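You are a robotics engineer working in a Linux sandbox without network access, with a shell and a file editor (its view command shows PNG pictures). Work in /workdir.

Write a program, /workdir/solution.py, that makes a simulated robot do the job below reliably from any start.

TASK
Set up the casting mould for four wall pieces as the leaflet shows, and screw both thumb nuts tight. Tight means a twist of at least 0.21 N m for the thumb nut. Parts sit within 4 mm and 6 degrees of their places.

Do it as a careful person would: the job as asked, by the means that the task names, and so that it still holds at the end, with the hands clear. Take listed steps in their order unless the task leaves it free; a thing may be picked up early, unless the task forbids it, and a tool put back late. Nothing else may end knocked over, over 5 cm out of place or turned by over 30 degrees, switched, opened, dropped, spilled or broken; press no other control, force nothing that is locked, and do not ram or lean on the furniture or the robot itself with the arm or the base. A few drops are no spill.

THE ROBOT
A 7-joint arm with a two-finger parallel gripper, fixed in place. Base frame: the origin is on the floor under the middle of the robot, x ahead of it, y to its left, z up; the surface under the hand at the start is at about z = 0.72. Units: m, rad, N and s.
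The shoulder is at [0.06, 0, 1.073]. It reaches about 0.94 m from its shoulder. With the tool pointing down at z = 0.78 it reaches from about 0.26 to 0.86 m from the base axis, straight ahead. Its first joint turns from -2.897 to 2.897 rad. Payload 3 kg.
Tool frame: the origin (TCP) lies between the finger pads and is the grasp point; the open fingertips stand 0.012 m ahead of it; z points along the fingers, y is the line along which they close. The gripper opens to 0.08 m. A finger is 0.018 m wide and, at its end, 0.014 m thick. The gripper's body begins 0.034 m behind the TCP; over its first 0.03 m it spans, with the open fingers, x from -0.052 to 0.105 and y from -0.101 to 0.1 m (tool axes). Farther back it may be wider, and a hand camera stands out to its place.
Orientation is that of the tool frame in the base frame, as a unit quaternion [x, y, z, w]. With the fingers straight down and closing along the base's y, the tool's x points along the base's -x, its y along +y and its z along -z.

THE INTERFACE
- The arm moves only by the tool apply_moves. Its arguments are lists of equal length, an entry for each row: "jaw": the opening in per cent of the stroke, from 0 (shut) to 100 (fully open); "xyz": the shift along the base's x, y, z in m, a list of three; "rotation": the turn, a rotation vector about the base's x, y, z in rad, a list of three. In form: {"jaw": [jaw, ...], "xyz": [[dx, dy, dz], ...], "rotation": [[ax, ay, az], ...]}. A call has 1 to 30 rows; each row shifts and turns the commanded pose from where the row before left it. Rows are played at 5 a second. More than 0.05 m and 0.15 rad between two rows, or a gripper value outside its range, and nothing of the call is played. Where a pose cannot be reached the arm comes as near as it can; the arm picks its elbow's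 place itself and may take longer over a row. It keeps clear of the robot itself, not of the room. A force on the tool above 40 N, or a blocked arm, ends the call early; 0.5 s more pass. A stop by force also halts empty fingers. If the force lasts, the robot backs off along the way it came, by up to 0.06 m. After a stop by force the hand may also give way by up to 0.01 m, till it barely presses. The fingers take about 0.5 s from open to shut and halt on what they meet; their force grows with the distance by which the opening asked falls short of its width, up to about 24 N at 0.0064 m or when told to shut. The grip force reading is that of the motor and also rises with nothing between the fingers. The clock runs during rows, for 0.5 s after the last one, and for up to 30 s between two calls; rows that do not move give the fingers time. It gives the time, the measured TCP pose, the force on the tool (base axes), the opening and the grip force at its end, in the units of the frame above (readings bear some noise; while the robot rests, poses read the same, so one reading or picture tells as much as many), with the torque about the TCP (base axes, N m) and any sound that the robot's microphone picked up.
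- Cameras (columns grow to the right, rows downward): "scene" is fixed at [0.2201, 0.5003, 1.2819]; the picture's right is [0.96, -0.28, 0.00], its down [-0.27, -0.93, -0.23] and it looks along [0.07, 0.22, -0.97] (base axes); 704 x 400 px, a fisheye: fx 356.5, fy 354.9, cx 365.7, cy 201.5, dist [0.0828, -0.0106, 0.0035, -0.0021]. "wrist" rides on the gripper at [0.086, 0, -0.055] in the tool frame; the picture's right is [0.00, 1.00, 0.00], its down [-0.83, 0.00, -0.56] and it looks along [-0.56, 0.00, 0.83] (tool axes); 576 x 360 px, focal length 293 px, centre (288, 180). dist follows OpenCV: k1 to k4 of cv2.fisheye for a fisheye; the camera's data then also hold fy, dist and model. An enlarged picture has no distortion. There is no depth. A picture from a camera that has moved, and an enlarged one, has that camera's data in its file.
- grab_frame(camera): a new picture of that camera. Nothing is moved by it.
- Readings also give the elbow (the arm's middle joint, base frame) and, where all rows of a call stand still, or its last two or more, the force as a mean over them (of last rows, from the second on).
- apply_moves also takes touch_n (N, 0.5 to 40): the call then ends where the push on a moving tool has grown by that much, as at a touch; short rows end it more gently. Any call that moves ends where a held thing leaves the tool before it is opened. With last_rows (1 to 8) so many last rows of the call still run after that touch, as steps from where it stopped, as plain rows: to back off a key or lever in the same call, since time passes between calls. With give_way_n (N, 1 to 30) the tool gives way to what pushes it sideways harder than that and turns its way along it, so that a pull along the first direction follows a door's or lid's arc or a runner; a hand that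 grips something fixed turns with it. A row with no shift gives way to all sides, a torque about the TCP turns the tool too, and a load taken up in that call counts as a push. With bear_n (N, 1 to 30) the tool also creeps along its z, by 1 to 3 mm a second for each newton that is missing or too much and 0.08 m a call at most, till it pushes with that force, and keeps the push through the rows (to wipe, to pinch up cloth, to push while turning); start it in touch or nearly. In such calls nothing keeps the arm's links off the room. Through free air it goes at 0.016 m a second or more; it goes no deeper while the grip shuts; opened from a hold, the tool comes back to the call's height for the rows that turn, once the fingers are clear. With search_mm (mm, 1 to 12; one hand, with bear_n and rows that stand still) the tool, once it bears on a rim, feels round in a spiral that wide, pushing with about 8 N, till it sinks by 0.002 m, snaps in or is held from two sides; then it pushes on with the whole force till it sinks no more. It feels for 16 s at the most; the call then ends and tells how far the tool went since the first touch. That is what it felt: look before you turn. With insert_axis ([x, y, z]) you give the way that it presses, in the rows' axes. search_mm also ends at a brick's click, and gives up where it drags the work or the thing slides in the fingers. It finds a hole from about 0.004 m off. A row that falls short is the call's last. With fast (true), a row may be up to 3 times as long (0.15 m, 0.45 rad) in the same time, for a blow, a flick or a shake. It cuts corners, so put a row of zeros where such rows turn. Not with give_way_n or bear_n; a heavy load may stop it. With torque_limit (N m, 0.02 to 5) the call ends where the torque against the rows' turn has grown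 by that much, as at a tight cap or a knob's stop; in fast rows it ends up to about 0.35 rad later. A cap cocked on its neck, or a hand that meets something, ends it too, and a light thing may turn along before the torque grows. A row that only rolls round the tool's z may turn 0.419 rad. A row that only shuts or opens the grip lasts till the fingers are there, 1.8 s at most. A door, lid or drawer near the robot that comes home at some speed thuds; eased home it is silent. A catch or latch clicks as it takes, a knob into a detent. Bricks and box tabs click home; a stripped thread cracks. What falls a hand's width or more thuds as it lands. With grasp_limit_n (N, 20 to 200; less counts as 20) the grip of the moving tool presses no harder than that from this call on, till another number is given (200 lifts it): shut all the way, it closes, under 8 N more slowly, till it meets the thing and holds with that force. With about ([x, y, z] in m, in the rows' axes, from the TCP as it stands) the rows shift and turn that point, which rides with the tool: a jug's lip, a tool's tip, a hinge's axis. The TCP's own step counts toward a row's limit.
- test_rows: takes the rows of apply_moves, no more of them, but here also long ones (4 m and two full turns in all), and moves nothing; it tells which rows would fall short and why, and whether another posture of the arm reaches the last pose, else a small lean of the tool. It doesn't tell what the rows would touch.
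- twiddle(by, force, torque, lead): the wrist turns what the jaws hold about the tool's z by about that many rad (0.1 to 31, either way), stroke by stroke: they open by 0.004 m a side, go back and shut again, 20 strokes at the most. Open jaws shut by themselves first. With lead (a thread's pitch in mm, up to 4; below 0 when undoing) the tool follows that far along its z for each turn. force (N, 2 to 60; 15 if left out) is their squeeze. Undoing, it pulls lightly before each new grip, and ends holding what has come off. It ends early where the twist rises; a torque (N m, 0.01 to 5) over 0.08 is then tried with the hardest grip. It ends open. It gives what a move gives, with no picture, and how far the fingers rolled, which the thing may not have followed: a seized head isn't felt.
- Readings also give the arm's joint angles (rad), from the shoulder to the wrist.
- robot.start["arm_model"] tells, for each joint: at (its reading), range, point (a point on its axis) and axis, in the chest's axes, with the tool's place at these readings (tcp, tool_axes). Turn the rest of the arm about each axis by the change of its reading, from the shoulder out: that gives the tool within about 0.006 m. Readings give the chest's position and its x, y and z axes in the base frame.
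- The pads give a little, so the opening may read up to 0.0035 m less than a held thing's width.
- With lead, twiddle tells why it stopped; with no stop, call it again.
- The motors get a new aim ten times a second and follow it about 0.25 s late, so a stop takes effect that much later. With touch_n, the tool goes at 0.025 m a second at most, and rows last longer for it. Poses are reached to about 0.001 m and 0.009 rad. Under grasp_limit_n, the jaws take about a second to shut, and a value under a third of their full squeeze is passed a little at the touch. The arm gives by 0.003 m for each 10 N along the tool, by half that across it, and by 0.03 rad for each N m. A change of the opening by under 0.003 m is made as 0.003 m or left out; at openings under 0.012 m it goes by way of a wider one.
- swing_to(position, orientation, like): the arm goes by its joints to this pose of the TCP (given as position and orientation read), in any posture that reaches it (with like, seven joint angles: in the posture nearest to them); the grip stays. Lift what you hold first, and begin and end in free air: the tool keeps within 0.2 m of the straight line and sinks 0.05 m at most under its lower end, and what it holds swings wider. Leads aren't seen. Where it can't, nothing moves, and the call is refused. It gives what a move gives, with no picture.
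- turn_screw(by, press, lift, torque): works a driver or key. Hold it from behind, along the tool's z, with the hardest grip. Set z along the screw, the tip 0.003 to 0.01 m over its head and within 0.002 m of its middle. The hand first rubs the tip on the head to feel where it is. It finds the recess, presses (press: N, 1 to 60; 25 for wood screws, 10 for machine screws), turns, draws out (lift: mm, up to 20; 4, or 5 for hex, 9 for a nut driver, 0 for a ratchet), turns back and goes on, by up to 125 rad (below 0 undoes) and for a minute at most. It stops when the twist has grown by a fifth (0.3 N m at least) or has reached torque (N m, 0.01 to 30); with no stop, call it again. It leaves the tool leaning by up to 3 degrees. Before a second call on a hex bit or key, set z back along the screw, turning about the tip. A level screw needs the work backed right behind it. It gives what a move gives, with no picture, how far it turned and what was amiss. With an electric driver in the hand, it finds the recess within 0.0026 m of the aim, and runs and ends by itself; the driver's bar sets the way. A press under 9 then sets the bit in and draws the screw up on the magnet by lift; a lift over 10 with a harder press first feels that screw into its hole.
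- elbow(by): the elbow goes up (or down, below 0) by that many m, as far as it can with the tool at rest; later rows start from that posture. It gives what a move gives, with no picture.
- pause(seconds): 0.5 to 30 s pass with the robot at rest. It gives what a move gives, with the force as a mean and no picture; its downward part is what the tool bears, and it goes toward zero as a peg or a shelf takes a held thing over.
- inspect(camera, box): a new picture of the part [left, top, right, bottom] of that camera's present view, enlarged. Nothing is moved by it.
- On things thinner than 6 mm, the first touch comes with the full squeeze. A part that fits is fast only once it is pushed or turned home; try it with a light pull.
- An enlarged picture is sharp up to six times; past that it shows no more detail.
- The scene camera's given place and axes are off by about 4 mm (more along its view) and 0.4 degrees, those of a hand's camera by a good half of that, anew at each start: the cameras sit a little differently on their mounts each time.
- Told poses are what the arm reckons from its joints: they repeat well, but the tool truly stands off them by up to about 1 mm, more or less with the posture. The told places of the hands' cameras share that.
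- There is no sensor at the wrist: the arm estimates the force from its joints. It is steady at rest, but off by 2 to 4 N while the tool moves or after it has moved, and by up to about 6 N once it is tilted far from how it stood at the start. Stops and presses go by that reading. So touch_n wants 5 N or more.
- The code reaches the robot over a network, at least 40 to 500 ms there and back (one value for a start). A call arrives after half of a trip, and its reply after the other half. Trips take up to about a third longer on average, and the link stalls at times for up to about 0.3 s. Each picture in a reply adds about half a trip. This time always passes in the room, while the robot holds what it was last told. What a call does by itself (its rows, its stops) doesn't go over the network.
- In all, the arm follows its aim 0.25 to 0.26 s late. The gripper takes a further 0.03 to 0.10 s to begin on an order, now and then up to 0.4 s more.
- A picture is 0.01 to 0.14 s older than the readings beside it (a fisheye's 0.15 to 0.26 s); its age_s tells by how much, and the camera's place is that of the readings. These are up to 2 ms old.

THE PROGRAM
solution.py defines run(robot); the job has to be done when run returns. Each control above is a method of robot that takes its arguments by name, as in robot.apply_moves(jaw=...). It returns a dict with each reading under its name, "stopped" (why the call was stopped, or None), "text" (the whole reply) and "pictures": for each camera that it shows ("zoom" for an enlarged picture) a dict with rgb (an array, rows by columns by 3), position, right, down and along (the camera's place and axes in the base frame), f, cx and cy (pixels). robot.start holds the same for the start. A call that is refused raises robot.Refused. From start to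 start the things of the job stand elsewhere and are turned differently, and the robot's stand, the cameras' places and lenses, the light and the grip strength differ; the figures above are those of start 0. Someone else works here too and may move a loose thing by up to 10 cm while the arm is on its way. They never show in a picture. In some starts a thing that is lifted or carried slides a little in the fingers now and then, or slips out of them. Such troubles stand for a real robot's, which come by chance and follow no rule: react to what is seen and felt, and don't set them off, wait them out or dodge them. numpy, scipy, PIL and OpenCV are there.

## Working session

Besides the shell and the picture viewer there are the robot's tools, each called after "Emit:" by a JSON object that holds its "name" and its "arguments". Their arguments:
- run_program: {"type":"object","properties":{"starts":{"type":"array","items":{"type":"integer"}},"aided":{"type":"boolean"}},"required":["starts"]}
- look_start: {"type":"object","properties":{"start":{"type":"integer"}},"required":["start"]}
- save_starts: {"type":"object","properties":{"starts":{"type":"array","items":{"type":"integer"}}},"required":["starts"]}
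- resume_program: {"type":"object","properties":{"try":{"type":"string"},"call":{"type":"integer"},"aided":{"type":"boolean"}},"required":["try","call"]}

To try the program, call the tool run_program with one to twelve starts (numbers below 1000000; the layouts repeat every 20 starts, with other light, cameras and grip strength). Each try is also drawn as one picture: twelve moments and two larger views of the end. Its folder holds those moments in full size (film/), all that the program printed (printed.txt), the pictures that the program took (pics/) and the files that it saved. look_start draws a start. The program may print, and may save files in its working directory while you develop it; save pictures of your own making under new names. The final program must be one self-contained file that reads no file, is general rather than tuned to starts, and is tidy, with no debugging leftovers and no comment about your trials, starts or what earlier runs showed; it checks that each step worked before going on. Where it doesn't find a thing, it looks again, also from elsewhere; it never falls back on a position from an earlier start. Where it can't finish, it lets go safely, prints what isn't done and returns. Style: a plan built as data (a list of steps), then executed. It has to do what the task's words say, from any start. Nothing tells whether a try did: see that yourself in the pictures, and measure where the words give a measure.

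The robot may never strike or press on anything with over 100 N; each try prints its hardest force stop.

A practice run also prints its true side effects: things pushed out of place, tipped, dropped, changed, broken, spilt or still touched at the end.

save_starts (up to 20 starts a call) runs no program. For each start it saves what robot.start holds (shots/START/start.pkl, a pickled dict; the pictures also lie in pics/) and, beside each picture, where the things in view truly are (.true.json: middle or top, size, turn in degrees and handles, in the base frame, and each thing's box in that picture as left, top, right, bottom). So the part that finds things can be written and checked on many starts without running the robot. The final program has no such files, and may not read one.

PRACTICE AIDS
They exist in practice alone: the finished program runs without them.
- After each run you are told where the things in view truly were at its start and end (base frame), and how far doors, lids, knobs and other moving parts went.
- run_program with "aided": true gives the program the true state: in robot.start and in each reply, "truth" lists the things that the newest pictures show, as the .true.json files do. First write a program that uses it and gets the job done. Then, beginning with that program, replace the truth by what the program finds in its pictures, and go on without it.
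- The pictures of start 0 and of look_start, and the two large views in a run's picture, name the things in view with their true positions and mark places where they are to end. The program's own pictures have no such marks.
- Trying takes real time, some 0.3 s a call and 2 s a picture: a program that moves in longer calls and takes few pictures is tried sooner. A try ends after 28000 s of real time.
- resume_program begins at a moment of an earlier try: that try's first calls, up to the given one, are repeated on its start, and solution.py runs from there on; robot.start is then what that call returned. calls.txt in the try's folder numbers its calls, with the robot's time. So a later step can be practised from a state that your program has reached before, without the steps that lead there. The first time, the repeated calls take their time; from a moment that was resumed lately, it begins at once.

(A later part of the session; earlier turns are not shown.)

```bash
cd /workdir; ls; wc -l src/*; cat dev/mk.sh dev/build.sh; cat src/c_arm.py
```

```text
dev
pics
runs
shots
solution.py
src
src_017
start0
  344 src/a_geometry.py
  386 src/b_vision.py
  150 src/c_arm.py
  155 src/d_grips.py
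  216 src/e_scene.py
  282 src/f_scout.py
  389 src/g_job.py
 1922 total
#!/bin/sh
# mk.sh            : logging build;   mk.sh SEED 'dict(side=..)' : with drop injection
cd /workdir; dev/build.sh; cat dev/sol.py dev/z_log.py > solution.py
if [ -n "$1" ]; then echo "SEED=$1; CHANCE=$2" >> solution.py; cat dev/z_inject.py >> solution.py; fi
python -c "import sys; sys.path.insert(0,'dev'); import sol"
#!/bin/sh
cd /workdir; cat src/[a-y]_*.py > ${1:-dev/sol.py}


# ---------------------------------------------------------------- the arm

class Trouble(Exception):
    """The job can't go on."""


class Setback(Exception):
    """This go at a step has failed; the step can be begun anew."""


SHOULDER = np.array([60.0, 0.0, 1073.0])
EMPTY = 2.0                              # fingers that are nearer than this hold nothing
ROLL_MIDDLE, ROLL_ROOM = 0.82, 2.75      # the last joint's range, as the tool's yaw from the radial


def bearing(point):
    return np.arctan2(point[1], point[0] - SHOULDER[0])


def roll_of(tool):
    return wrap(yaw_of(tool @ DOWN) - bearing(tool[:3, 3]) - ROLL_MIDDLE)


def wrist_of(tool):
    """The middle of the wrist, with the elbow up. The straight arm holds it 720 from the shoulder."""
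    along = tool[:3, 2]
    flange = tool[:3, 3] - 207 * along
    inward = np.r_[SHOULDER[:2] - flange[:2], 0]
    inward -= (inward @ along) * along
    return flange + 88 * inward / norm(inward)


def bend_of(tool):
    """About the angle of the wrist's middle joint, whose range ends at -0.58."""
    arm, upper, fore = wrist_of(tool) - SHOULDER, 326.6, 392.8
    cosine = (fore ** 2 + arm @ arm - upper ** 2) / (2 * fore * norm(arm))
    slope = np.arctan2(norm(arm[:2]), arm[2]) + np.arccos(np.clip(cosine, -1, 1)) + 0.21
    return np.arctan2(tool[:2, 2] @ arm[:2] / norm(arm[:2]), tool[2, 2]) % (2 * PI) - slope


def line(start, goal, step):
    """Poses from start to goal that keep their distance from the robot, turning as the last joint allows."""
    ends = np.array([[norm(T[:2, 3] - SHOULDER[:2]), bearing(T[:3, 3]), T[2, 3], roll_of(T)] for T in (start, goal)])
    yaws = ends[:, 1] + ends[:, 3] + ROLL_MIDDLE
    lean_a, lean_b = pose(rz=-yaws[0]) @ start, pose(rz=-yaws[1]) @ goal
    lean = turn_of(inv(lean_a) @ lean_b)
    way = (ends[1] - ends[0])[:3] * [1, ends[:, 0].max(), 1]
    count = int(max(norm(way) / step, (abs(yaws[1] - yaws[0]) + norm(lean)) / 0.13)) + 1
    poses = []
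    for share in np.linspace(0, 1, count + 1):
        radius, towards, z, roll = ends[0] + share * (ends[1] - ends[0])
        T = pose(rz=towards + roll + ROLL_MIDDLE) @ lean_a @ pose(0, 0, 0, *(share * lean))
        T[:3, 3] = SHOULDER[0] + radius * np.cos(towards), radius * np.sin(towards), z
        poses.append(T)
    return poses


def way_up(tool, distance):
    """The tool moved upward, as far as that can be done along the faces of its pads."""
    direction = [0, 0, 1] - tool[2, 1] * tool[:3, 1]
    return pose(*distance * direction / norm(direction)) @ tool


class Arm:
    """The robot's controls, in poses and mm."""

    def __init__(self, robot):
        self.robot = robot
        self.lens = Thing(None, np.eye(4))
        self.note(robot.start)
        self.aim, self.opening = self.pose, self.gap

    def note(self, reply):
        turn = Rotation.from_quat(reply["orientation"]).as_rotvec()
        self.pose = pose(*np.multiply(reply["position"], 1000), *turn)
        self.gap, self.joints = reply["finger_gap"] * 1000, reply["joint angles"]
        return reply

    def rows(self, poses):
        pairs = list(zip(poses, poses[1:]))
        return dict(jaw=[float(np.clip(self.opening / 0.8, 0, 100))] * len(pairs),
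                    xyz=[((b - a)[:3, 3] / 1000).tolist() for a, b in pairs],
                    rotation=[turn_of(b @ inv(a)).tolist() for a, b in pairs])

    def follow(self, poses, **options):
        """Moves through the poses. Returns why it was stopped, or None."""
        poses = poses + poses[-1:]
        for k in range(0, len(poses) - 1, 30):
            some = poses[k:k + 31]
            reply = self.note(self.robot.apply_moves(**self.rows(some), **options))
            if reply["stopped"] or not near(self.pose, some[-1], 7, 0.05):
                self.aim = self.pose
                return reply["stopped"] or "the pose is out of reach"
        miss = inv(poses[-1]) @ self.pose
        self.aim = poses[-1] @ pose(*0.3 * miss[:3, 3], *0.3 * turn_of(miss))
        return None

    def can_follow(self, poses):
        some = [poses[k] for k in np.unique(np.linspace(0, len(poses) - 1, 31).round().astype(int))]
        with contextlib.suppress(self.robot.Refused):
            return "fall short" not in self.robot.test_rows(**self.rows(some))["text"]
        return True

    def is_twisted(self):
        """Whether the elbow has wandered off to one side."""
        return abs(self.joints[0] - bearing(self.pose[:3, 3])) > 1.0

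    def untwist(self, height):
        """Swings the arm into its plain posture, with the tool at this height."""
        towards = bearing(self.pose[:3, 3])
        goal = tool_pose(SHOULDER * [1, 1, 0] + [520 * np.cos(towards), 520 * np.sin(towards), height], towards)
        with contextlib.suppress(self.robot.Refused):
            self.note(self.robot.swing_to(position=(goal[:3, 3] / 1000).tolist(),
                                          orientation=Rotation.from_matrix(goal[:3, :3]).as_quat().tolist(),
                                          like=[towards, 0.2, 0, 1.9, 0, 1.1, 0]))
            self.aim = self.pose

    def move(self, goal, step=40, **options):
        return self.follow(line(self.aim, goal, step), **options)

    def settle(self, goal):
        """Takes out what a move has left of the way to the goal."""
        for _ in range(3):
            if near(self.pose, goal, 0.7, 0.006) or self.follow(line(self.pose, goal, 10)):
                return

    def grip(self, opening):
        self.opening = opening
        self.note(self.robot.apply_moves(**self.rows([self.aim] * 4)))

    def twiddle(self, **options):
        reply = self.note(self.robot.twiddle(**options))
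        self.aim, self.opening = self.pose, self.gap
        return reply

    def look(self, *subjects):
        """A picture, and an enlarged one of each set of points."""
        whole = Picture(self.robot.grab_frame(camera="wrist")["pictures"]["wrist"], self.gap, self.lens)
        pictures = [whole]
        for points in subjects:
            uv = whole.project(points[whole.shows(points, [], 0)])
            if len(uv):
                share = np.clip((np.ptp(uv, axis=0) + 30) / whole.size, 0.2, 0.6).max()
                half = whole.size * share / 2
                middle = np.clip((uv.min(0) + uv.max(0)) / 2, half, whole.size - half)
                reply = self.robot.inspect(camera="wrist", box=np.r_[middle - half, middle + half].tolist())
                pictures.append(Picture(reply["pictures"]["zoom"], self.gap, self.lens))
        return pictures
```

```bash
cd /workdir; cat src/g_job.py
```

```text
# ---------------------------------------------------------------- the job

NUT_SET, NUT_TIGHT = 100.5, 92.0         # the nut's top over the base: on the stud's tip, and on the bar
TORQUE = 0.3                             # N m
NUDGES = [(0, 0), (0, 0), (1, 0), (-1, 0), (0, 0.8), (0, -0.8)]   # of the aim, go by go, for a part that jams


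class Job(Scout):
    """Carries the parts; the methods that take a step are the plan's actions."""

    def __init__(self, robot):
        super().__init__(robot)
        self.errand = Carry()            # what is being done with the held part
        self.fumbles = 0                 # how many goes have failed since it was taken

    # ---- choosing

    def next_carry(self, name, seat):
        """The best move for the next part of a kind; parts that lie about come first."""
        supply = self.supply(name)
        loose = [part for part in supply if len(self.group_of(part)) == 1]
        best = self.best_move(loose, seat)
        if best.cost < 45 or loose == supply or any(part.distance(self.mould, 1) < 1 for part in loose):
            return best
        return self.best_move(supply, seat)

    def checked(self, choose):
        """The first carry that a chooser gives and that the arm can really make."""
        self.untwist()
        for _ in range(8):
            errand = choose()
            if not errand.part or errand.cost > 50:
                break
            stops = [errand.grip.approach(errand.part), errand.place @ errand.grip.tool][bool(self.held):]
            poses = [self.arm.aim]
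            for stop in stops:
                poses += sum(self.route(poses[-1], stop), [])
                if not self.arm.can_follow(poses):
                    self.shunned.append((stop, 50))
                    break
            else:
                break
        return errand

    def future(self, name):
        """The table as it will be when the bar or the nuts are due."""
        scene = copy.copy(self)
        scene.stock = [group[:1] for group in self.stock]
        scene.mould = self.mould[:1] + [Thing(KINDS[step.part].shape, self.base @ step.seat)
                                        for step in PLAN if step.action == "set_in" and step.part != name]
        return scene

    # ---- taking and putting down

    def seize(self, errand):
        """Closes the fingers on a part."""
        part, grip, name = errand.part, errand.grip, errand.part.shape.name
        group, sighted = self.group_of(part), part.pose
        self.hints, self.target = [part.pose, errand.place], grip.approach(part)
        self.arm.opening = grip.opening
        try:
            self.travel(way_up(self.target, 28))
        except Setback:
            if len(group) == 1:
                self.mislay(part, "can't be come at as it was seen")
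            raise
        if not self.pinpoint(part):
            if len(group) > 1:
                self.sight(group)
            if near(part.pose, sighted, 4, 0.05):
                self.mislay(part, "is not where it was")
        if not near(part.pose, sighted, 8, 0.2):
            raise Setback(f"the {name} has moved")
        over = way_up(grip.approach(part), 22)
        self.go(over, 10)
        self.arm.settle(over)
        if self.arm.move(way_up(self.arm.aim, -22), 4, touch_n=10) and not near(self.arm.pose, grip.approach(part), 2, 1):
            self.shunned.append((self.target, 4))
            self.mislay(part, "can't be reached as it was seen")
        self.arm.grip(0)
        if self.arm.gap < EMPTY or abs(self.arm.gap - grip.width + 1.2) > 3.5 and not grip.vague:
            self.arm.grip(grip.opening)
            self.shunned.append((self.target, 4))
            self.mislay(part, "was missed by the fingers")
        self.remove(part)
        miss = inv(grip.approach(part)) @ self.arm.pose
        self.held, self.errand, self.fumbles = part, errand, 0
        width = self.arm.gap + 1.2 if grip.vague else grip.width
        self.grip = Grip(grip.tool @ pose(miss[0, 3], 0, miss[2, 3], ry=turn_of(miss)[1]),
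                         width, width + RELEASE_PLAY, vague=grip.vague)

    def take(self, errand):
        self.seize(errand)
        self.go(way_up(self.arm.aim, 25), 6)

    def feel(self, pictures):
        """Measures how the held part sits in the fingers. Tells whether it could."""
        part, tool, pivot = self.held, pictures[0].tool, self.grip.tool
        found = []
        for spans in (dict(y=(1, 0.5)), dict(x=(6, 1), y=(0.7, 0.7), z=(6, 1), ry=(0.12, 0.02)),
                      dict(x=(18, 2), z=(14, 2), ry=(0.6, 0.04))):
            part.pose = tool @ inv(pivot)
            scan([part], pictures, [part], pivot, **spans)
            score = fit([part], pictures, [part], (3, 1, 3, 0.005, 0.08, 0.01), pivot=pivot)
            found.append((score - 0.02 * len(found), part.pose))
        score, part.pose = max(found, key=first)
        if score > 0.35:
            self.grip = replace(self.grip, tool=inv(part.pose) @ tool)
        return score > 0.35

    def let_go(self):
        part, self.held = self.held, None
        part.pose = self.arm.pose @ inv(self.grip.tool)
        self.arm.grip(self.grip.opening)
        return part

    def retreat(self, part, distance):
        """Draws the opened fingers off a part, and at least over its top."""
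        distance = max(distance, part.extent[1, 2] + 25 - self.arm.pose[2, 3])
        if self.arm.move(way_up(self.arm.aim, distance), 10):
            self.mislay(part, "may have been brushed by the hand")

    def put_down(self):
        """Lays the held part on the table, as its errand says."""
        place, rest = self.errand.place, self.errand.rest
        self.target = place @ self.grip.tool
        self.travel(raised(self.target, 75))
        known = not self.grip.vague and self.feel(self.arm.look(self.held.points()))
        goal = raised(place, self.release_height(place, self.grip, self.world(), 12) + 0.5) @ self.grip.tool
        self.go(raised(goal, 35), 8, touch_n=12)
        self.arm.move(goal, 3, touch_n=10)
        self.check_move()
        short = (self.arm.pose - goal)[2, 3] > 3
        if short and known and self.fumbles < len(NUDGES) + 2:
            self.balk(f"the {self.held.shape.name} doesn't get down to the table")
        part = self.let_go()
        self.hints = [place]
        self.retreat(part, 60)
        if short or rest.topples or not known:
            self.tumbles.append(rest)
            self.mislay(part, "has to be looked at again")
        part.pose = KINDS[part.shape.name].righted(place)
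        self.stock.append([part])

    def lay_aside(self, onward):
        """Puts the held part down wherever its grip allows; onward gives the carry that would follow."""
        self.errand = self.checked(lambda: self.best_detour(self.held, onward, np.inf, self.grip))
        if not self.errand.part:
            raise Trouble(f"there is no room to put the {self.held.shape.name} down")
        self.put_down()

    def fetch(self, step):
        """Ends with a part in the fingers, held so that it can be set in."""
        seat = self.base @ step.seat
        if self.held and (self.errand.rest or self.fumbles >= len(NUDGES)):
            self.lay_aside(self.carrier(self.held, seat))
        for _ in range(4):
            if self.held:
                return
            errand = self.checked(lambda: self.next_carry(step.part, seat))
            if not errand.part:
                raise Trouble(f"there is no way to take a {step.part} to its seat")
            self.take(errand)
            if errand.rest:
                self.put_down()
        if not self.held:
            raise Setback(f"the {step.part} doesn't come to lie handily")

    # ---- setting in

    def align(self, step):
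        """Brings the held part right over its seat. Returns its place in the base's frame."""
        kind = KINDS[step.part]
        cost, place = self.best_place(kind, self.base @ step.seat, self.grip, self.world())
        if cost == np.inf:
            self.refuse("can't be set in as it is held")
        seat, self.target = inv(self.base) @ place, place @ self.grip.tool
        goal = raised(self.target, kind.entry + 14)
        if near(self.arm.aim, goal, 60, 0.3):
            self.go(raised(self.arm.aim, max(0, (goal - self.arm.aim)[2, 3])), 8)
            self.go(goal, 8)
        else:
            self.travel(goal)
        for _ in range(4):
            pictures, world = self.arm.look(self.held.points()), self.world() + [self.held]
            if not self.feel(pictures):
                raise Setback(f"the {step.part} doesn't look right in the fingers")
            scan(self.mould, pictures[:1], world, x=(3, 1), y=(3, 1))
            if fit(self.mould, pictures, world, (1.5, 1.5, 1, 0.002, 0.002, 0.006)) < 0.45:
                raise Setback("the mould doesn't look as it should")
            if self.best_place(kind, self.base @ step.seat, self.grip, self.world())[0] == np.inf:
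                self.refuse("has turned too far in the fingers")
            goal = self.base @ pose(*NUDGES[self.fumbles], kind.entry + 7) @ seat @ self.grip.tool
            close = near(raised(goal, (self.arm.pose - goal)[2, 3]), self.arm.pose, 2.5, 0.03)
            self.go(goal, 6)
            self.arm.settle(goal)
            if close:
                return seat
        raise Setback(f"the {step.part} doesn't come to rest over its seat")

    def refuse(self, why):
        """Has the held part laid aside and taken anew."""
        self.fumbles = len(NUDGES)
        raise Setback(f"the {self.held.shape.name} {why}")

    def lower(self, seat, height, step):
        """Lowers the held part till it touches or is this high over its seat. Returns how far it fell short."""
        goal = raised(self.base @ seat, height) @ self.grip.tool
        for _ in range(2):
            stopped = self.arm.move(raised(self.arm.aim, (goal - self.arm.pose)[2, 3]), step, touch_n=10)
            self.check_move()
            short = (self.arm.pose - goal)[2, 3]
            if not stopped or short < 1.5:
                break
        return short

    def start_thread(self):
        """Turns the held nut on the stud's tip under a light push. Tells whether it then holds against a pull."""
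        axis, angle = pose(*self.held.pose[:3, 3]), np.clip(roll_of(self.arm.aim) + 2.6, 0.5, 2.4)
        self.arm.follow([axis @ pose(rz=-a) @ inv(axis) @ self.arm.aim for a in np.linspace(0, angle, 18)],
                        bear_n=5, torque_limit=0.2)
        before = self.arm.pose
        self.go(raised(self.arm.aim, 4), 2)
        return (self.arm.pose - before)[2, 3] < 1.2

    def offset_from_seat(self, part, seat):
        """Looks at a part in the mould. Returns its pose relative to its seat, or None if it isn't there."""
        part.pose = self.base @ seat
        world = self.world() + [part]
        pictures = self.arm.look(part.points())
        fit(self.mould, pictures, world, (1.5, 1.5, 1, 0.002, 0.002, 0.006))
        part.pose = raised(self.base @ seat, 12)
        scan([part], pictures, world, y=(1, 1), z=(14, 1), rz=(0.24 * (part.shape is NUT), 0.08))
        if fit([part], pictures, world, (0.1, 0.5, 3, 0.01, 0.02, 0.2 if part.shape is NUT else 0.02)) < 0.4:
            return None
        return inv(self.base @ seat) @ part.pose

    def found_on(self, step, distance, angle):
        """A part of the supply that lies on the step's seat already, and its place in the base's frame."""
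        for part, place in itertools.product(self.supply(step.part), KINDS[step.part].places(step.seat)):
            if near(part.pose, self.base @ place, distance, angle):
                return part, place
        return None, None

    def back_off(self):
        """Gets the hand clear after a go that has failed."""
        self.fumbles += 1
        if self.arm.aim[2, 3] < self.table + 220:
            self.arm.move(way_up(self.arm.aim, 40), 8)

    def give_up(self):
        """Leaves the hand empty and clear of everything."""
        for _ in range(3):
            if self.held:
                with contextlib.suppress(Setback, Trouble):
                    self.back_off()
                    self.lay_aside(lambda there: Carry(0))
        if self.held:
            self.arm.move(raised(self.arm.aim, self.table - self.held.lowest()), 3, touch_n=10)
            self.let_go()
        self.rise(250)

    # ---- the plan's actions

    def map_table(self, step):
        self.survey()

    def make_room(self, step):
        """Lays a part elsewhere if that is easier now than when the mould stands."""
        if self.held:
            self.lay_aside(self.future(step.part).carrier(self.held))
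        for part in self.supply(step.part):
            future = self.future(step.part)
            later = future.best_move([part])
            limit = later.cost + 1.5 * bool(later.rest)
            errand = self.checked(lambda: self.best_detour(part, future.carrier(part), limit))
            if errand.part:
                self.take(errand)
                self.put_down()

    def set_in(self, step):
        """Fetches a part, sets it into the mould and sees that it sits."""
        part, seat = self.found_on(step, 2.5, 0.05)
        if not part:
            self.fetch(step)
            seat = self.align(step)
            height = self.release_height(self.base @ seat, self.grip, self.world(), KINDS[step.part].slack) + 0.3
            if self.lower(seat, height, 3) > 2:
                self.balk(f"the {step.part} doesn't go in")
            part = self.let_go()
            self.hints = [self.base @ seat]
            self.retreat(part, 55 - height)
            offset = self.offset_from_seat(part, seat)
            if offset is None or not near(offset, np.eye(4), 3, 0.06):
                self.mislay(part, "doesn't sit")
        self.remove(part)
        part.pose = self.base @ seat
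        self.mould.append(part)

    def screw_on(self, step):
        """Fetches a nut, sets it on its stud and screws it tight."""
        nut, seat = self.found_on(step, 10, 0.3)
        if nut and norm((nut.pose - self.base @ seat)[:2, 3]) < 2.5:
            nut.pose = pose(*(self.base @ seat)[:2, 3], nut.pose[2, 3], rz=yaw_of(nut.pose))
            errand = self.carrier(nut, nut.pose)(nut)
            if not errand.part:
                raise Trouble("there is no way to take hold of the nut on its stud")
            self.seize(errand)
        else:
            self.fetch(step)
            seat = self.align(step)
            if norm(self.grip.tool[:2, 3]) > 7 or tilt_of(self.grip.tool) > 0.12:
                self.refuse("is not held straight")
            if self.lower(seat, 0, 1.5) > 3 or not self.start_thread():
                self.balk("the nut doesn't catch on its stud")
        nut = self.let_go()
        stud = np.r_[(self.base @ seat)[:2, 3], nut.pose[2, 3] - 1.5]
        self.arm.settle(tool_pose(stud, yaw_of(self.arm.pose @ DOWN)))
        self.hints = [self.base @ seat]
        for _ in range(6):
            tight = "rose to the torque" in self.arm.twiddle(by=25, force=20, torque=TORQUE, lead=1.25)["text"]
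            if tight or self.arm.gap < 25:
                break
        self.retreat(nut, 40)
        offset = self.offset_from_seat(nut, raised(seat, NUT_TIGHT - NUT_SET))
        if not tight or offset is None or norm(offset[:3, 3]) > 2.5:
            self.mislay(nut, "doesn't sit tight on the bar")
        self.mould.append(nut)

    def withdraw(self, step):
        """Takes the hand away, and sees from there that the mould is whole."""
        whole = np.concatenate([part.points() for part in self.mould])
        pictures = self.view(self.vantage(self.base[:3, 3] + [0, 0, 50], 320), whole)
        if self.clearance(self.arm.pose) < 25:
            raise Setback("the hand is not clear")
        if fit(self.mould, pictures, self.world(), (1.5, 1.5, 1, 0.002, 0.002, 0.006)) < 0.45:
            raise Setback("the mould doesn't look as it should")


@dataclass(frozen=True, eq=False)
class Step:
    words: str
    action: str
    part: str = ""
    seat: np.ndarray = None              # in the base's frame


PLAN = [
    Step("find the kit", "map_table"),
    Step("lay the clamp bar ready", "make_room", "bar"),
    Step("lay the thumb nuts ready", "make_room", "nut"),
    Step("set the far side into its slot", "set_in", "side", pose(0, SLOT_Y, 50, rz=PI)),
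    Step("set the near side into its slot", "set_in", "side", pose(0, -SLOT_Y, 50)),
    *(Step(f"set plate {n} into its grooves", "set_in", "plate", pose(x, 0, 50) @ ACROSS)
      for n, x in enumerate((0, -36, 36, -72, 72), 1)),
    *(Step(f"hang cage {n} in its notches", "set_in", "cage", pose(x, 0, 64) @ ACROSS)
      for n, x in enumerate((-54, -18, 18, 54), 1)),
    Step("lay the clamp bar on the studs", "set_in", "bar", pose(0, 0, 76)),
    Step("screw the left thumb nut tight", "screw_on", "nut", pose(-STUD_X, 0, NUT_SET)),
    Step("screw the right thumb nut tight", "screw_on", "nut", pose(STUD_X, 0, NUT_SET)),
    Step("take the hand away", "withdraw"),
]
GOES = 24


def perform(job, step):
    job.shunned, job.tumbles = [], []
    for _ in range(GOES):
        try:
            job.recover()
            return getattr(job, step.action)(step)
        except Setback as setback:
            print(f"{step.words}: {setback}")
            job.back_off()
    raise Trouble(f"{GOES} goes have failed")


def run(robot):
    job = Job(robot)
    for number, step in enumerate(PLAN):
        try:
            perform(job, step)
        except (Trouble, robot.Refused) as trouble:
            job.give_up()
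            print(f"Stopped, as {trouble}. Not done: {'; '.join(s.words for s in PLAN[number:])}.")
            return
    print("The mould is set up and both thumb nuts are tight.")
```

```bash
cd /workdir; cat src/e_scene.py; cat src/d_grips.py; cat dev/t_x.py
```

```text
# ---------------------------------------------------------------- planning

DETOUR = 2.5                             # the price of laying a part elsewhere before it is set in


@dataclass(frozen=True, eq=False)
class Carry:
    """A way to carry a part to its seat or, as a detour, to another place on the table."""
    cost: float = np.inf
    part: Thing = None
    grip: Grip = None
    place: np.ndarray = None
    rest: Rest = None                    # for a detour


def cheapest(carries):
    return min(carries, key=lambda option: option.cost, default=Carry())


class Scene:
    """What is known of the table, and what that allows the hand to do."""

    def __init__(self):
        self.table = 720.0
        self.mould = []                  # the base, and what has been set into it
        self.stock = []                  # groups on the table: a holder with its parts, or a part alone
        self.scenery = []
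        self.clutter = np.zeros((0, 3))  # points of things that have no model
        self.area = None                 # points of the kit as it stood at first
        self.shunned = []                # poses of the hand that have given trouble, and their prices
        self.tumbles = []                # the toppling rests that have been tried

    @property
    def base(self):
        return self.mould[0].pose

    def world(self, without=None):
        return [t for group in (self.mould, self.scenery, *self.stock) for t in group if t is not without]

    def group_of(self, part):
        return next(group for group in self.stock if part in group)

    def supply(self, name):
        return [t for group in self.stock for t in group if t.shape.name == name]

    def remove(self, part):
        self.stock = [rest for rest in ([t for t in group if t is not part] for group in self.stock) if rest]

    def room(self, thing, world, most=30.0):
        """The distance of a thing from the table and from the known things on it, up to a limit."""
        return thing.distance(world, min(thing.lowest() - self.table, most))

    def hand_room(self, tool, opening, world, most=(30.0, 30.0)):
        """The room round the gripper's body with the wrist, and round the fingers."""
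        wrist = self.room(Thing(POINT, pose(*wrist_of(tool))), world, most[0] + WRIST_RADIUS) - WRIST_RADIUS
        return self.room(Thing(BODY, tool), world, wrist), self.room(Thing(fingers(round(opening)), tool), world, most[1])

    def crowding(self, thing, margin):
        """How many clutter points lie within the margin round a thing."""
        close = self.clutter[norm(self.clutter - thing.pose[:3, 3]) < thing.shape.radius + margin]
        return (thing.distances(close) < margin).sum()

    def strain(self, tool, opening, world):
        """How unwelcome a pose of the hand is: too near things, or near the arm's limits."""
        roll, tilt, arm = abs(roll_of(tool)), tilt_of(tool), wrist_of(tool) - SHOULDER
        span, spread, bend = norm(arm), norm(arm[:2]), bend_of(tool)
        if (roll > ROLL_ROOM or tilt > MOST_TILT or span > 713 or spread < 160 or bend < -0.5
                or headroom(tool, opening) < self.table - 1):
            return np.inf
        body, tips = self.hand_room(tool, opening, world, (20, 1.2))
        if body < 1.5 or tips < 0:
            return np.inf
        return (max(0, 1 - body / 20) ** 2 + max(0, 4 - body) + 2 * max(0, 1.2 - tips)
                + 0.02 * self.crowding(Thing(BODY, tool), 8)
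                + max(0, span - 660) / 40 + max(0, span - 700) / 8 + max(0, 235 - spread) / 25
                + tilt ** 2 + 0.05 * roll ** 2 + 5 * max(0, roll - 2.5) + 10 * max(0, -0.25 - bend)
                + sum(price for bad, price in self.shunned if near(tool, bad, 25, 0.15)))

    def grip_cost(self, part, grip, world):
        cost = grip.price + self.strain(grip.approach(part), grip.opening, world + [part])
        if cost < np.inf and grip.draw is not None:
            before, after = (self.room(Thing(part.shape, raised(T, 10)), world)
                             for T in (part.pose, part.pose @ grip.draw))
            if after < min(1, before - 1):
                return np.inf
        return cost

    def release_height(self, place, grip, world, most):
        """How far over a place a part has to be let go for the hand to keep clear."""
        def clear(height):
            body, tips = self.hand_room(raised(place, height) @ grip.tool, grip.width + RELEASE_PLAY, world, (3, 1))
            return body > 2.5 and tips > 0.8

        return 0 if clear(0) else bisect.bisect_left(range(most), True, key=clear)

    def best_place(self, kind, seat, grip, world):
        """Of the ways round in which a part fits its seat, the one that suits the hand: (cost, place)."""
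        options = []
        for place in sorted(kind.places(seat), key=lambda p: abs(roll_of(p @ grip.tool)))[:5]:
            height = self.release_height(place, grip, world, kind.slack)
            tool = raised(place, height) @ grip.tool
            options.append((self.strain(tool, grip.width + RELEASE_PLAY, world) + 0.05 * height, place))
        return min(options, key=first)

    def carrier(self, part, seat=None):
        """A function that gives the best carry to a seat for the part, wherever it is supposed to be."""
        kind, world, placings = KINDS[part.shape.name], self.world(part), {}

        def best_carry(there):
            best = Carry()
            for grip in sorted(kind.grips, key=lambda grip: grip.price):
                if grip.price >= best.cost:
                    break
                if tilt_of(grip.approach(there)) > MOST_TILT:
                    continue
                hold = grip.tool.tobytes()
                if hold not in placings:
                    placings[hold] = (0, None) if seat is None else self.best_place(kind, seat, grip, world)
                cost, place = placings[hold]
                if cost + grip.price < best.cost:
                    best = cheapest([best, Carry(cost + self.grip_cost(there, grip, world), there, grip, place)])
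            return best

        return best_carry

    def open_places(self, shape, lying, world, cell=5):
        """Poses for a lying part within the area that the kit takes up, the most open first: (price, pose)."""
        corner = self.area.min(0) - 150
        ground = np.zeros(((self.area.max(0) + 150 - corner) / cell).astype(int)[::-1], np.uint8)

        def outline(points):
            return cv2.convexHull(np.round((points[:, :2] - corner) / cell).astype(np.int32))

        cv2.fillConvexPoly(ground, outline(self.area), 1)
        ground = cv2.dilate(ground, np.ones((9, 9), np.uint8))
        for thing in world:
            cv2.fillConvexPoly(ground, outline(carry(thing.pose, thing.shape.corners)), 0)
        for point in self.clutter:
            cv2.circle(ground, outline(point[None])[0, 0].tolist(), 3, 0, -1)
        ground = cell * cv2.distanceTransform(ground, cv2.DIST_L2, 5)
        cells = 4 * np.argwhere(ground[::4, ::4] > 12)[:, ::-1]
        places = []
        for yaw in yaw_of(self.base) + np.arange(12) * PI / 6:
            footprint = carry(pose(rz=yaw) @ lying, shape.probes)[:, :2] / cell
            clear = lookup(ground, cells[:, None] + footprint).min(1)
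            for (x, y), free in zip(corner + cell * cells[clear > 12], clear[clear > 12]):
                price = max(0, 60 - free) / 25 + max(0, abs(np.hypot(x, y) - 560) - 100) / 80
                places.append((price, x, y, yaw))
        return [(price, pose(x, y, self.table, rz=yaw) @ lying) for price, x, y, yaw in sorted(places)[:240]]

    def ways_to_lay(self, part, world, grips, rests, limit, held=False):
        """Grips that can bring a part to a rest, the likeliest first: (least cost, known cost, grip, rest, drop)."""
        lying, options, ways = {rest: rest.pose_for(part) for rest in rests}, [], []
        for grip in grips:
            tool = grip.approach(part)
            if tilt_of(tool) > MOST_TILT or headroom(tool, grip.opening) < self.table - 1:
                continue
            for rest in [AS_IT_IS] if grip.vague else rests:
                there = lying[rest] @ grip.tool
                if tilt_of(there) < MOST_TILT:
                    drop = max(0, -headroom(there, grip.width + RELEASE_PLAY))
                    if drop <= (50 if rest.topples else 4 if part.shape is NUT else 0):
                        price = DETOUR + rest.price + 0.15 * drop + 2 * self.tumbles.count(rest)
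                        least = price + grip.price + tilt_of(tool) ** 2 + tilt_of(there) ** 2
                        options.append((least, price, grip, rest, drop))
        grip_cost = functools.cache(lambda grip: 0 if held else self.grip_cost(part, grip, world))
        for least, price, grip, rest, drop in sorted(options, key=first):
            if least > limit or len(ways) > 40 and least > min(ways, key=first)[0] + 2:
                break
            if grip_cost(grip) < np.inf:
                least += grip_cost(grip) - grip.price - tilt_of(grip.approach(part)) ** 2
                ways.append((least, price + grip_cost(grip), grip, rest, drop))
        return sorted(ways, key=first)

    def best_spot(self, part, grip, rest, drop, onward):
        """Where to put a part, given how it is held and how it is to lie: (cost, place)."""
        kind, world = KINDS[part.shape.name], self.world(part)
        options = [(price + self.strain(place @ grip.tool, grip.width + RELEASE_PLAY, world), place)
                   for price, place in self.open_places(part.shape, raised(rest.pose_for(part), drop), world)]
        best, tried = (np.inf, None), []
        for cost, place in sorted(options, key=first):
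            if cost >= best[0] or len(tried) >= (24 if rest is AS_IT_IS or best[1] is None else 8):
                break
            if not any(near(place, other, 45, 0.3) for other in tried):
                tried.append(place)
                there = Thing(part.shape, kind.righted(place))
                if rest is AS_IT_IS:
                    ways = self.ways_to_lay(there, world, kind.other_grips, kind.rests, 20)
                    cost += (ways[0][0] if ways else 20) / 4
                elif rest.price <= 3 and not rest.topples:
                    cost += onward(there).cost
                best = min(best, (cost, place), key=first)
        return best

    def best_detour(self, part, onward, limit, held_by=None):
        """A way to lay a part elsewhere for less than the limit; onward gives the carry that would follow."""
        kind = KINDS[part.shape.name]
        grips = [held_by] if held_by else kind.grips + kind.other_grips + (pinches(part) if limit == np.inf else [])
        ways = self.ways_to_lay(part, self.world(part), grips, [*kind.rests, AS_IT_IS], limit, bool(held_by))
        best, tried = Carry(limit), []
        for least, price, grip, rest, drop in ways:
            if least < best.cost - 1 and tried.count(rest) < 2 and len(tried) < 6:
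                tried.append(rest)
                cost, place = self.best_spot(part, grip, rest, drop, onward)
                best = cheapest([best, Carry(price + cost, part, grip, place, rest)])
        return best if best.part else Carry()

    def best_move(self, parts, seat=None):
        """The best next move for one of some parts that is to get to a seat."""
        direct = cheapest(self.carrier(part, seat)(part) for part in parts)
        if direct.cost < DETOUR + 2:
            return direct
        return cheapest([direct, *(self.best_detour(part, self.carrier(part, seat), direct.cost)
                                   for part in ([direct.part] if direct.part else parts))])


# ---------------------------------------------------------------- ways to hold the parts

MOST_TILT = 1.15                         # of the tool from straight down
RELEASE_PLAY = 6                         # how much wider than the part the fingers open to let it go
PAD = np.array([(x, 0, z) for x in np.arange(-8, 9.0) for z in np.arange(-5.5, 12)])   # a point for each mm2


@dataclass(frozen=True, eq=False)
class Grip:
    tool: np.ndarray                     # in the part's frame
    width: float                         # between the faces that the fingers take
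    opening: float = 0.0
    price: float = 0.0
    draw: np.ndarray = None              # how the closing fingers shift or tip the part
    vague: bool = False                  # a pinch on edges, in which the part may turn

    def approach(self, part):
        return part.pose @ (self.tool if self.draw is None else self.draw @ self.tool)


def headroom(tool, opening):
    """The height of the highest level surface that the hand keeps clear of."""
    return min(Thing(BODY, tool).lowest() - 3.5, Thing(fingers(round(opening)), tool).lowest() - 0.8)


def top_grips(width, heights, along=(0,), tilts=(0,), shifts=(), leans=(), foot=0, turns=2, extra_price=0):
    """Grips from above, by the part's faces; the plainest cost the least. A lean tips the part about its foot."""
    draws = [(None, 0, 0)] + [(pose(y=s * y), 2 * y, y / 8) for y in shifts for s in (-1, 1)]
    draws += [(pose(z=foot) @ pose(rx=s * a) @ pose(z=-foot), -2 * foot * a, 0.4 + 50 * a * a)
              for a in leans for s in (-1, 1)]
    grips = []
    for z, x, tilt, (draw, extra, price), play, k in itertools.product(
            heights, along, tilts, draws, (12, 5), range(turns)):
        price += (z - heights[0]) * (3 + z - heights[0]) / 25 + abs(x - along[0]) / 60 + 2.5 * abs(tilt) + (play < 12)
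        tool = pose(rz=2 * PI * k / turns) @ tool_pose((x, 0, z), 0, tilt)
        grips.append(Grip(tool, width, width + extra + play, price + extra_price, draw))
    return grips


def round_grips(at, width, half, xs=(0,), zs=(0,), price=0.0):
    """Grips from all round on two faces that lie width apart along the y of a frame, aimed at points of them."""
    grips = []
    for x, z, angle, short in itertools.product(xs, zs, np.arange(24) * PI / 12, (0, 4, 8, 11, 14)):
        tool = pose(x, 0, z, ry=angle) @ pose(z=-short)
        area = (np.abs(carry(tool, PAD)[:, ::2]) < half).all(1).sum()
        if area >= 30:
            grips += [Grip(at @ tool @ pose(rz=k * PI), width, width + play,
                           price + 70 / area + np.hypot(x, z) / 90 + (play < 12))
                      for k in (0, 1) for play in (12, 6)]
    return grips


def pinches(part, cell=2.0):
    """Grips on whatever of a part comes between the fingers, from wherever they can point."""
    cloud = np.concatenate([np.mgrid[tuple(slice(a, b, 1j * int((b - a) / 1.4 + 2)) for a, b in box.T)].reshape(3, -1).T
                            for box in part.shape.boxes if np.ptp(box, axis=0).min() > 1])
    grips, centre = [], part.middle()
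    for yaw, tilt in itertools.product(np.arange(24) * PI / 12, (0, 0.35, 0.7, -0.35)):
        axes = tool_pose(centre, yaw, tilt)
        local = carry(inv(axes) @ part.pose, cloud)
        corner = local[:, ::2].min(0) - 12
        cells = np.round((local[:, ::2] - corner) / cell).astype(int)
        depth = np.full((2, *cells.max(0) + 7), -np.inf)                   # how far the part reaches to either side
        for side, sign in zip(depth, (1, -1)):
            np.maximum.at(side, tuple(cells.T), sign * local[:, 1])
        pads, wider = (ndimage.maximum_filter(depth, (1, n, n)) for n in (9, 13))
        area = (9 * cell) ** 2 * ndimage.uniform_filter(1.0 * np.isfinite(depth[0]), 9)
        for i, j in np.argwhere(area[::3, ::2] > 50) * [3, 2]:
            width = pads[:, i, j].sum()
            wedge = wider[:, i, j].sum() - width
            if 8 < width < 68 and wedge < 5.5:
                x, z = corner + cell * np.array([i, j])
                tool = axes @ pose(x, pads[0, i, j] - width / 2, z - 3)
                price = 2 + wedge / 2 + 100 / area[i, j] + norm((tool[:3, 3] - centre)[:2]) / 25
                grips.append(Grip(part.back @ tool, width, width + 7, price, vague=True))
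    return grips


def both_ways(*values):
    return (0, *values, *(-v for v in values))


@dataclass(frozen=True, eq=False)
class Rest:
    """A way to put a part on the table."""
    turn: np.ndarray
    price: float = 0.0
    topples: bool = False                # the part falls over when it is let go

    def pose_for(self, part):
        """The part's pose, on a table at the origin."""
        thing = Thing(part.shape, part.pose if self.turn is None else self.turn)
        return pose(*-thing.middle()[:2], -thing.lowest()) @ thing.pose


AS_IT_IS = Rest(None, 18, True)


@dataclass(frozen=True)
class Kind:
    """How a kind of part is handled."""
    shape: Shape
    entry: float                         # how far over its seat it first meets the mould
    slack: int                           # how far over its seat it may be let go
    ways: int                            # in how many ways round it fits its seat
    grips: list                          # those with which it can be set in
    other_grips: list                    # those with which it can only be laid elsewhere
    rests: list                          # from which it can be taken for its seat
    flip: np.ndarray = None              # turns it upside down, if it is the same either way up

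    def places(self, seat):
        return [seat @ pose(rz=k * 2 * PI / self.ways) for k in range(self.ways)]

    def righted(self, at):
        return at @ self.flip if self.flip is not None and at[2, 2] < 0 else at


EDGEWAYS = pose(rx=PI / 2)
ON_END = [Rest(pose(ry=s * PI / 2), 1) for s in (-1, 1)]
KINDS = {kind.shape.name: kind for kind in (
    Kind(SIDE, 12, 6, 1,
         top_grips(12, (-5, -1), (0, -36, 36, -72, 72), (0, 0.2, -0.2, 0.35, -0.35, -0.55), leans=(0.11, 0.2), foot=-57),
         round_grips(pose(z=-31) @ EDGEWAYS, 62, (88, 6), both_ways(36, 72))
         + round_grips(pose(z=-31), 12, (88, 31), both_ways(36, 72), both_ways(22)),
         [Rest(pose()), *ON_END]),
    Kind(PLATE, 50, 32, 2,
         top_grips(10, (-3, -1, 2, 5), tilts=(0, 0.2, -0.2, -0.4), leans=(0.1,), foot=-45),
         round_grips(pose(z=-25) @ ACROSS, 58.8, (5, 22.5), zs=both_ways(10, 18))
         + round_grips(pose(z=-25) @ EDGEWAYS, 50, (26.9, 3.5), both_ways(12, 21))
         + round_grips(pose(z=-25), 10, (29.4, 22.5), both_ways(20), both_ways(15)),
         [Rest(pose()), Rest(pose(rx=PI)), *(Rest(r.turn, 5) for r in ON_END)], pose(z=-50, rx=PI)),
    Kind(CAGE, 45, 6, 2,
         top_grips(12, (-0.5, 1.5, 4, 6), (0, -12, 12), (0, 0.2, -0.2, -0.4, -0.6), leans=(0.08, 0.16), foot=-22)
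         + top_grips(12, (-0.5, 1.5, 4, 6), (0, -12, 12, 22, 31), (-0.6, -0.7, -0.8, -0.95)),   # when it stands on end
         round_grips(pose(z=-10), 12, (42, 9), both_ways(16, 32, 44), (0, -6))
         + [g for x in (-33.5, 33.5) for g in round_grips(pose(x, 0, -11) @ EDGEWAYS, 22, (8.5, 5), both_ways(4, 8, 13))]
         + round_grips(pose(z=-45), 4.6, (16, 10), price=3),
         ON_END),
    Kind(BAR, 21, 14, 2,
         top_grips(22, (2, 5), (-36, -50, -65, -90), (0, -0.3), shifts=(4, 12, 22))
         + top_grips(22, (2, 5), (0, 36, 65, 90), (0, -0.3), shifts=(4, 12, 22), extra_price=7),   # no hole in view
         top_grips(22, (2, 5), (0, 36, 65, 90), (0, -0.3), shifts=(4, 12, 22))
         + round_grips(pose(z=-6), 22, (118, 6), both_ways(36, 70, 95))
         + round_grips(pose(z=-6) @ EDGEWAYS, 12, (118, 11), both_ways(36, 70)),
         [Rest(pose()), Rest(pose(rx=PI)), *(Rest(pose(rx=a), 12, True) for a in (-2.4, -0.74, 0.74, 2.4))],
         pose(z=-12, rx=PI)),
    Kind(NUT, 3, 0, 12,
         top_grips(31, (-1.5, 0.5, 3), turns=12),
         top_grips(31, (-1.5, 0.5, 3), tilts=(0.2, -0.2, 0.33, -0.4, -0.6), turns=12)
         + [g for k in range(6) for g in round_grips(pose(z=-5.5, rz=k * PI / 6), 31, (4.1, 5.5), zs=both_ways(4, 9.5))],
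         [Rest(pose()), *(Rest(pose(ry=a) @ pose(rz=k * PI / 6), 2 + 4 * a, True)
                          for a in (0.26, 0.52, 1.05, PI / 2, 1.7) for k in range(12))]),
)}
from t_dbg import *
job=planstate('027_start151',657); name='cage'; seat=nextseat(job,name)
part=[p for p in job.supply(name) if len(job.group_of(p))==1][0]
r=job.best_move([part],seat); print(carrytext(job,r)); tool=r.grip.approach(part); arm=wrist_of(tool)-SHOULDER
print(f'roll {roll_of(tool):.2f} span {norm(arm):.0f} spread {norm(arm[:2]):.0f} bend {bend_of(tool):.2f} along',np.round(tool[:3,2],2),'x',np.round(tool[:3,0],2),'wrist',np.round(wrist_of(tool)))
job.shunned.append((tool,50))
_bs=lambda *a:Scene.best_spot(job,*a)
def bs(part,grip,rest,drop,onward):
    log=[]
    def ow(t):
        c=onward(t); log.append(round(c.cost,1)); return c
    r=_bs(part,grip,rest,drop,ow); print('   spot',s6(grip.tool@DOWN),'rest',rest.price,round(drop),round(r[0],1),'onward',log); return r
job.best_spot=bs
r=job.best_move([part],seat); print(carrytext(job,r))
```

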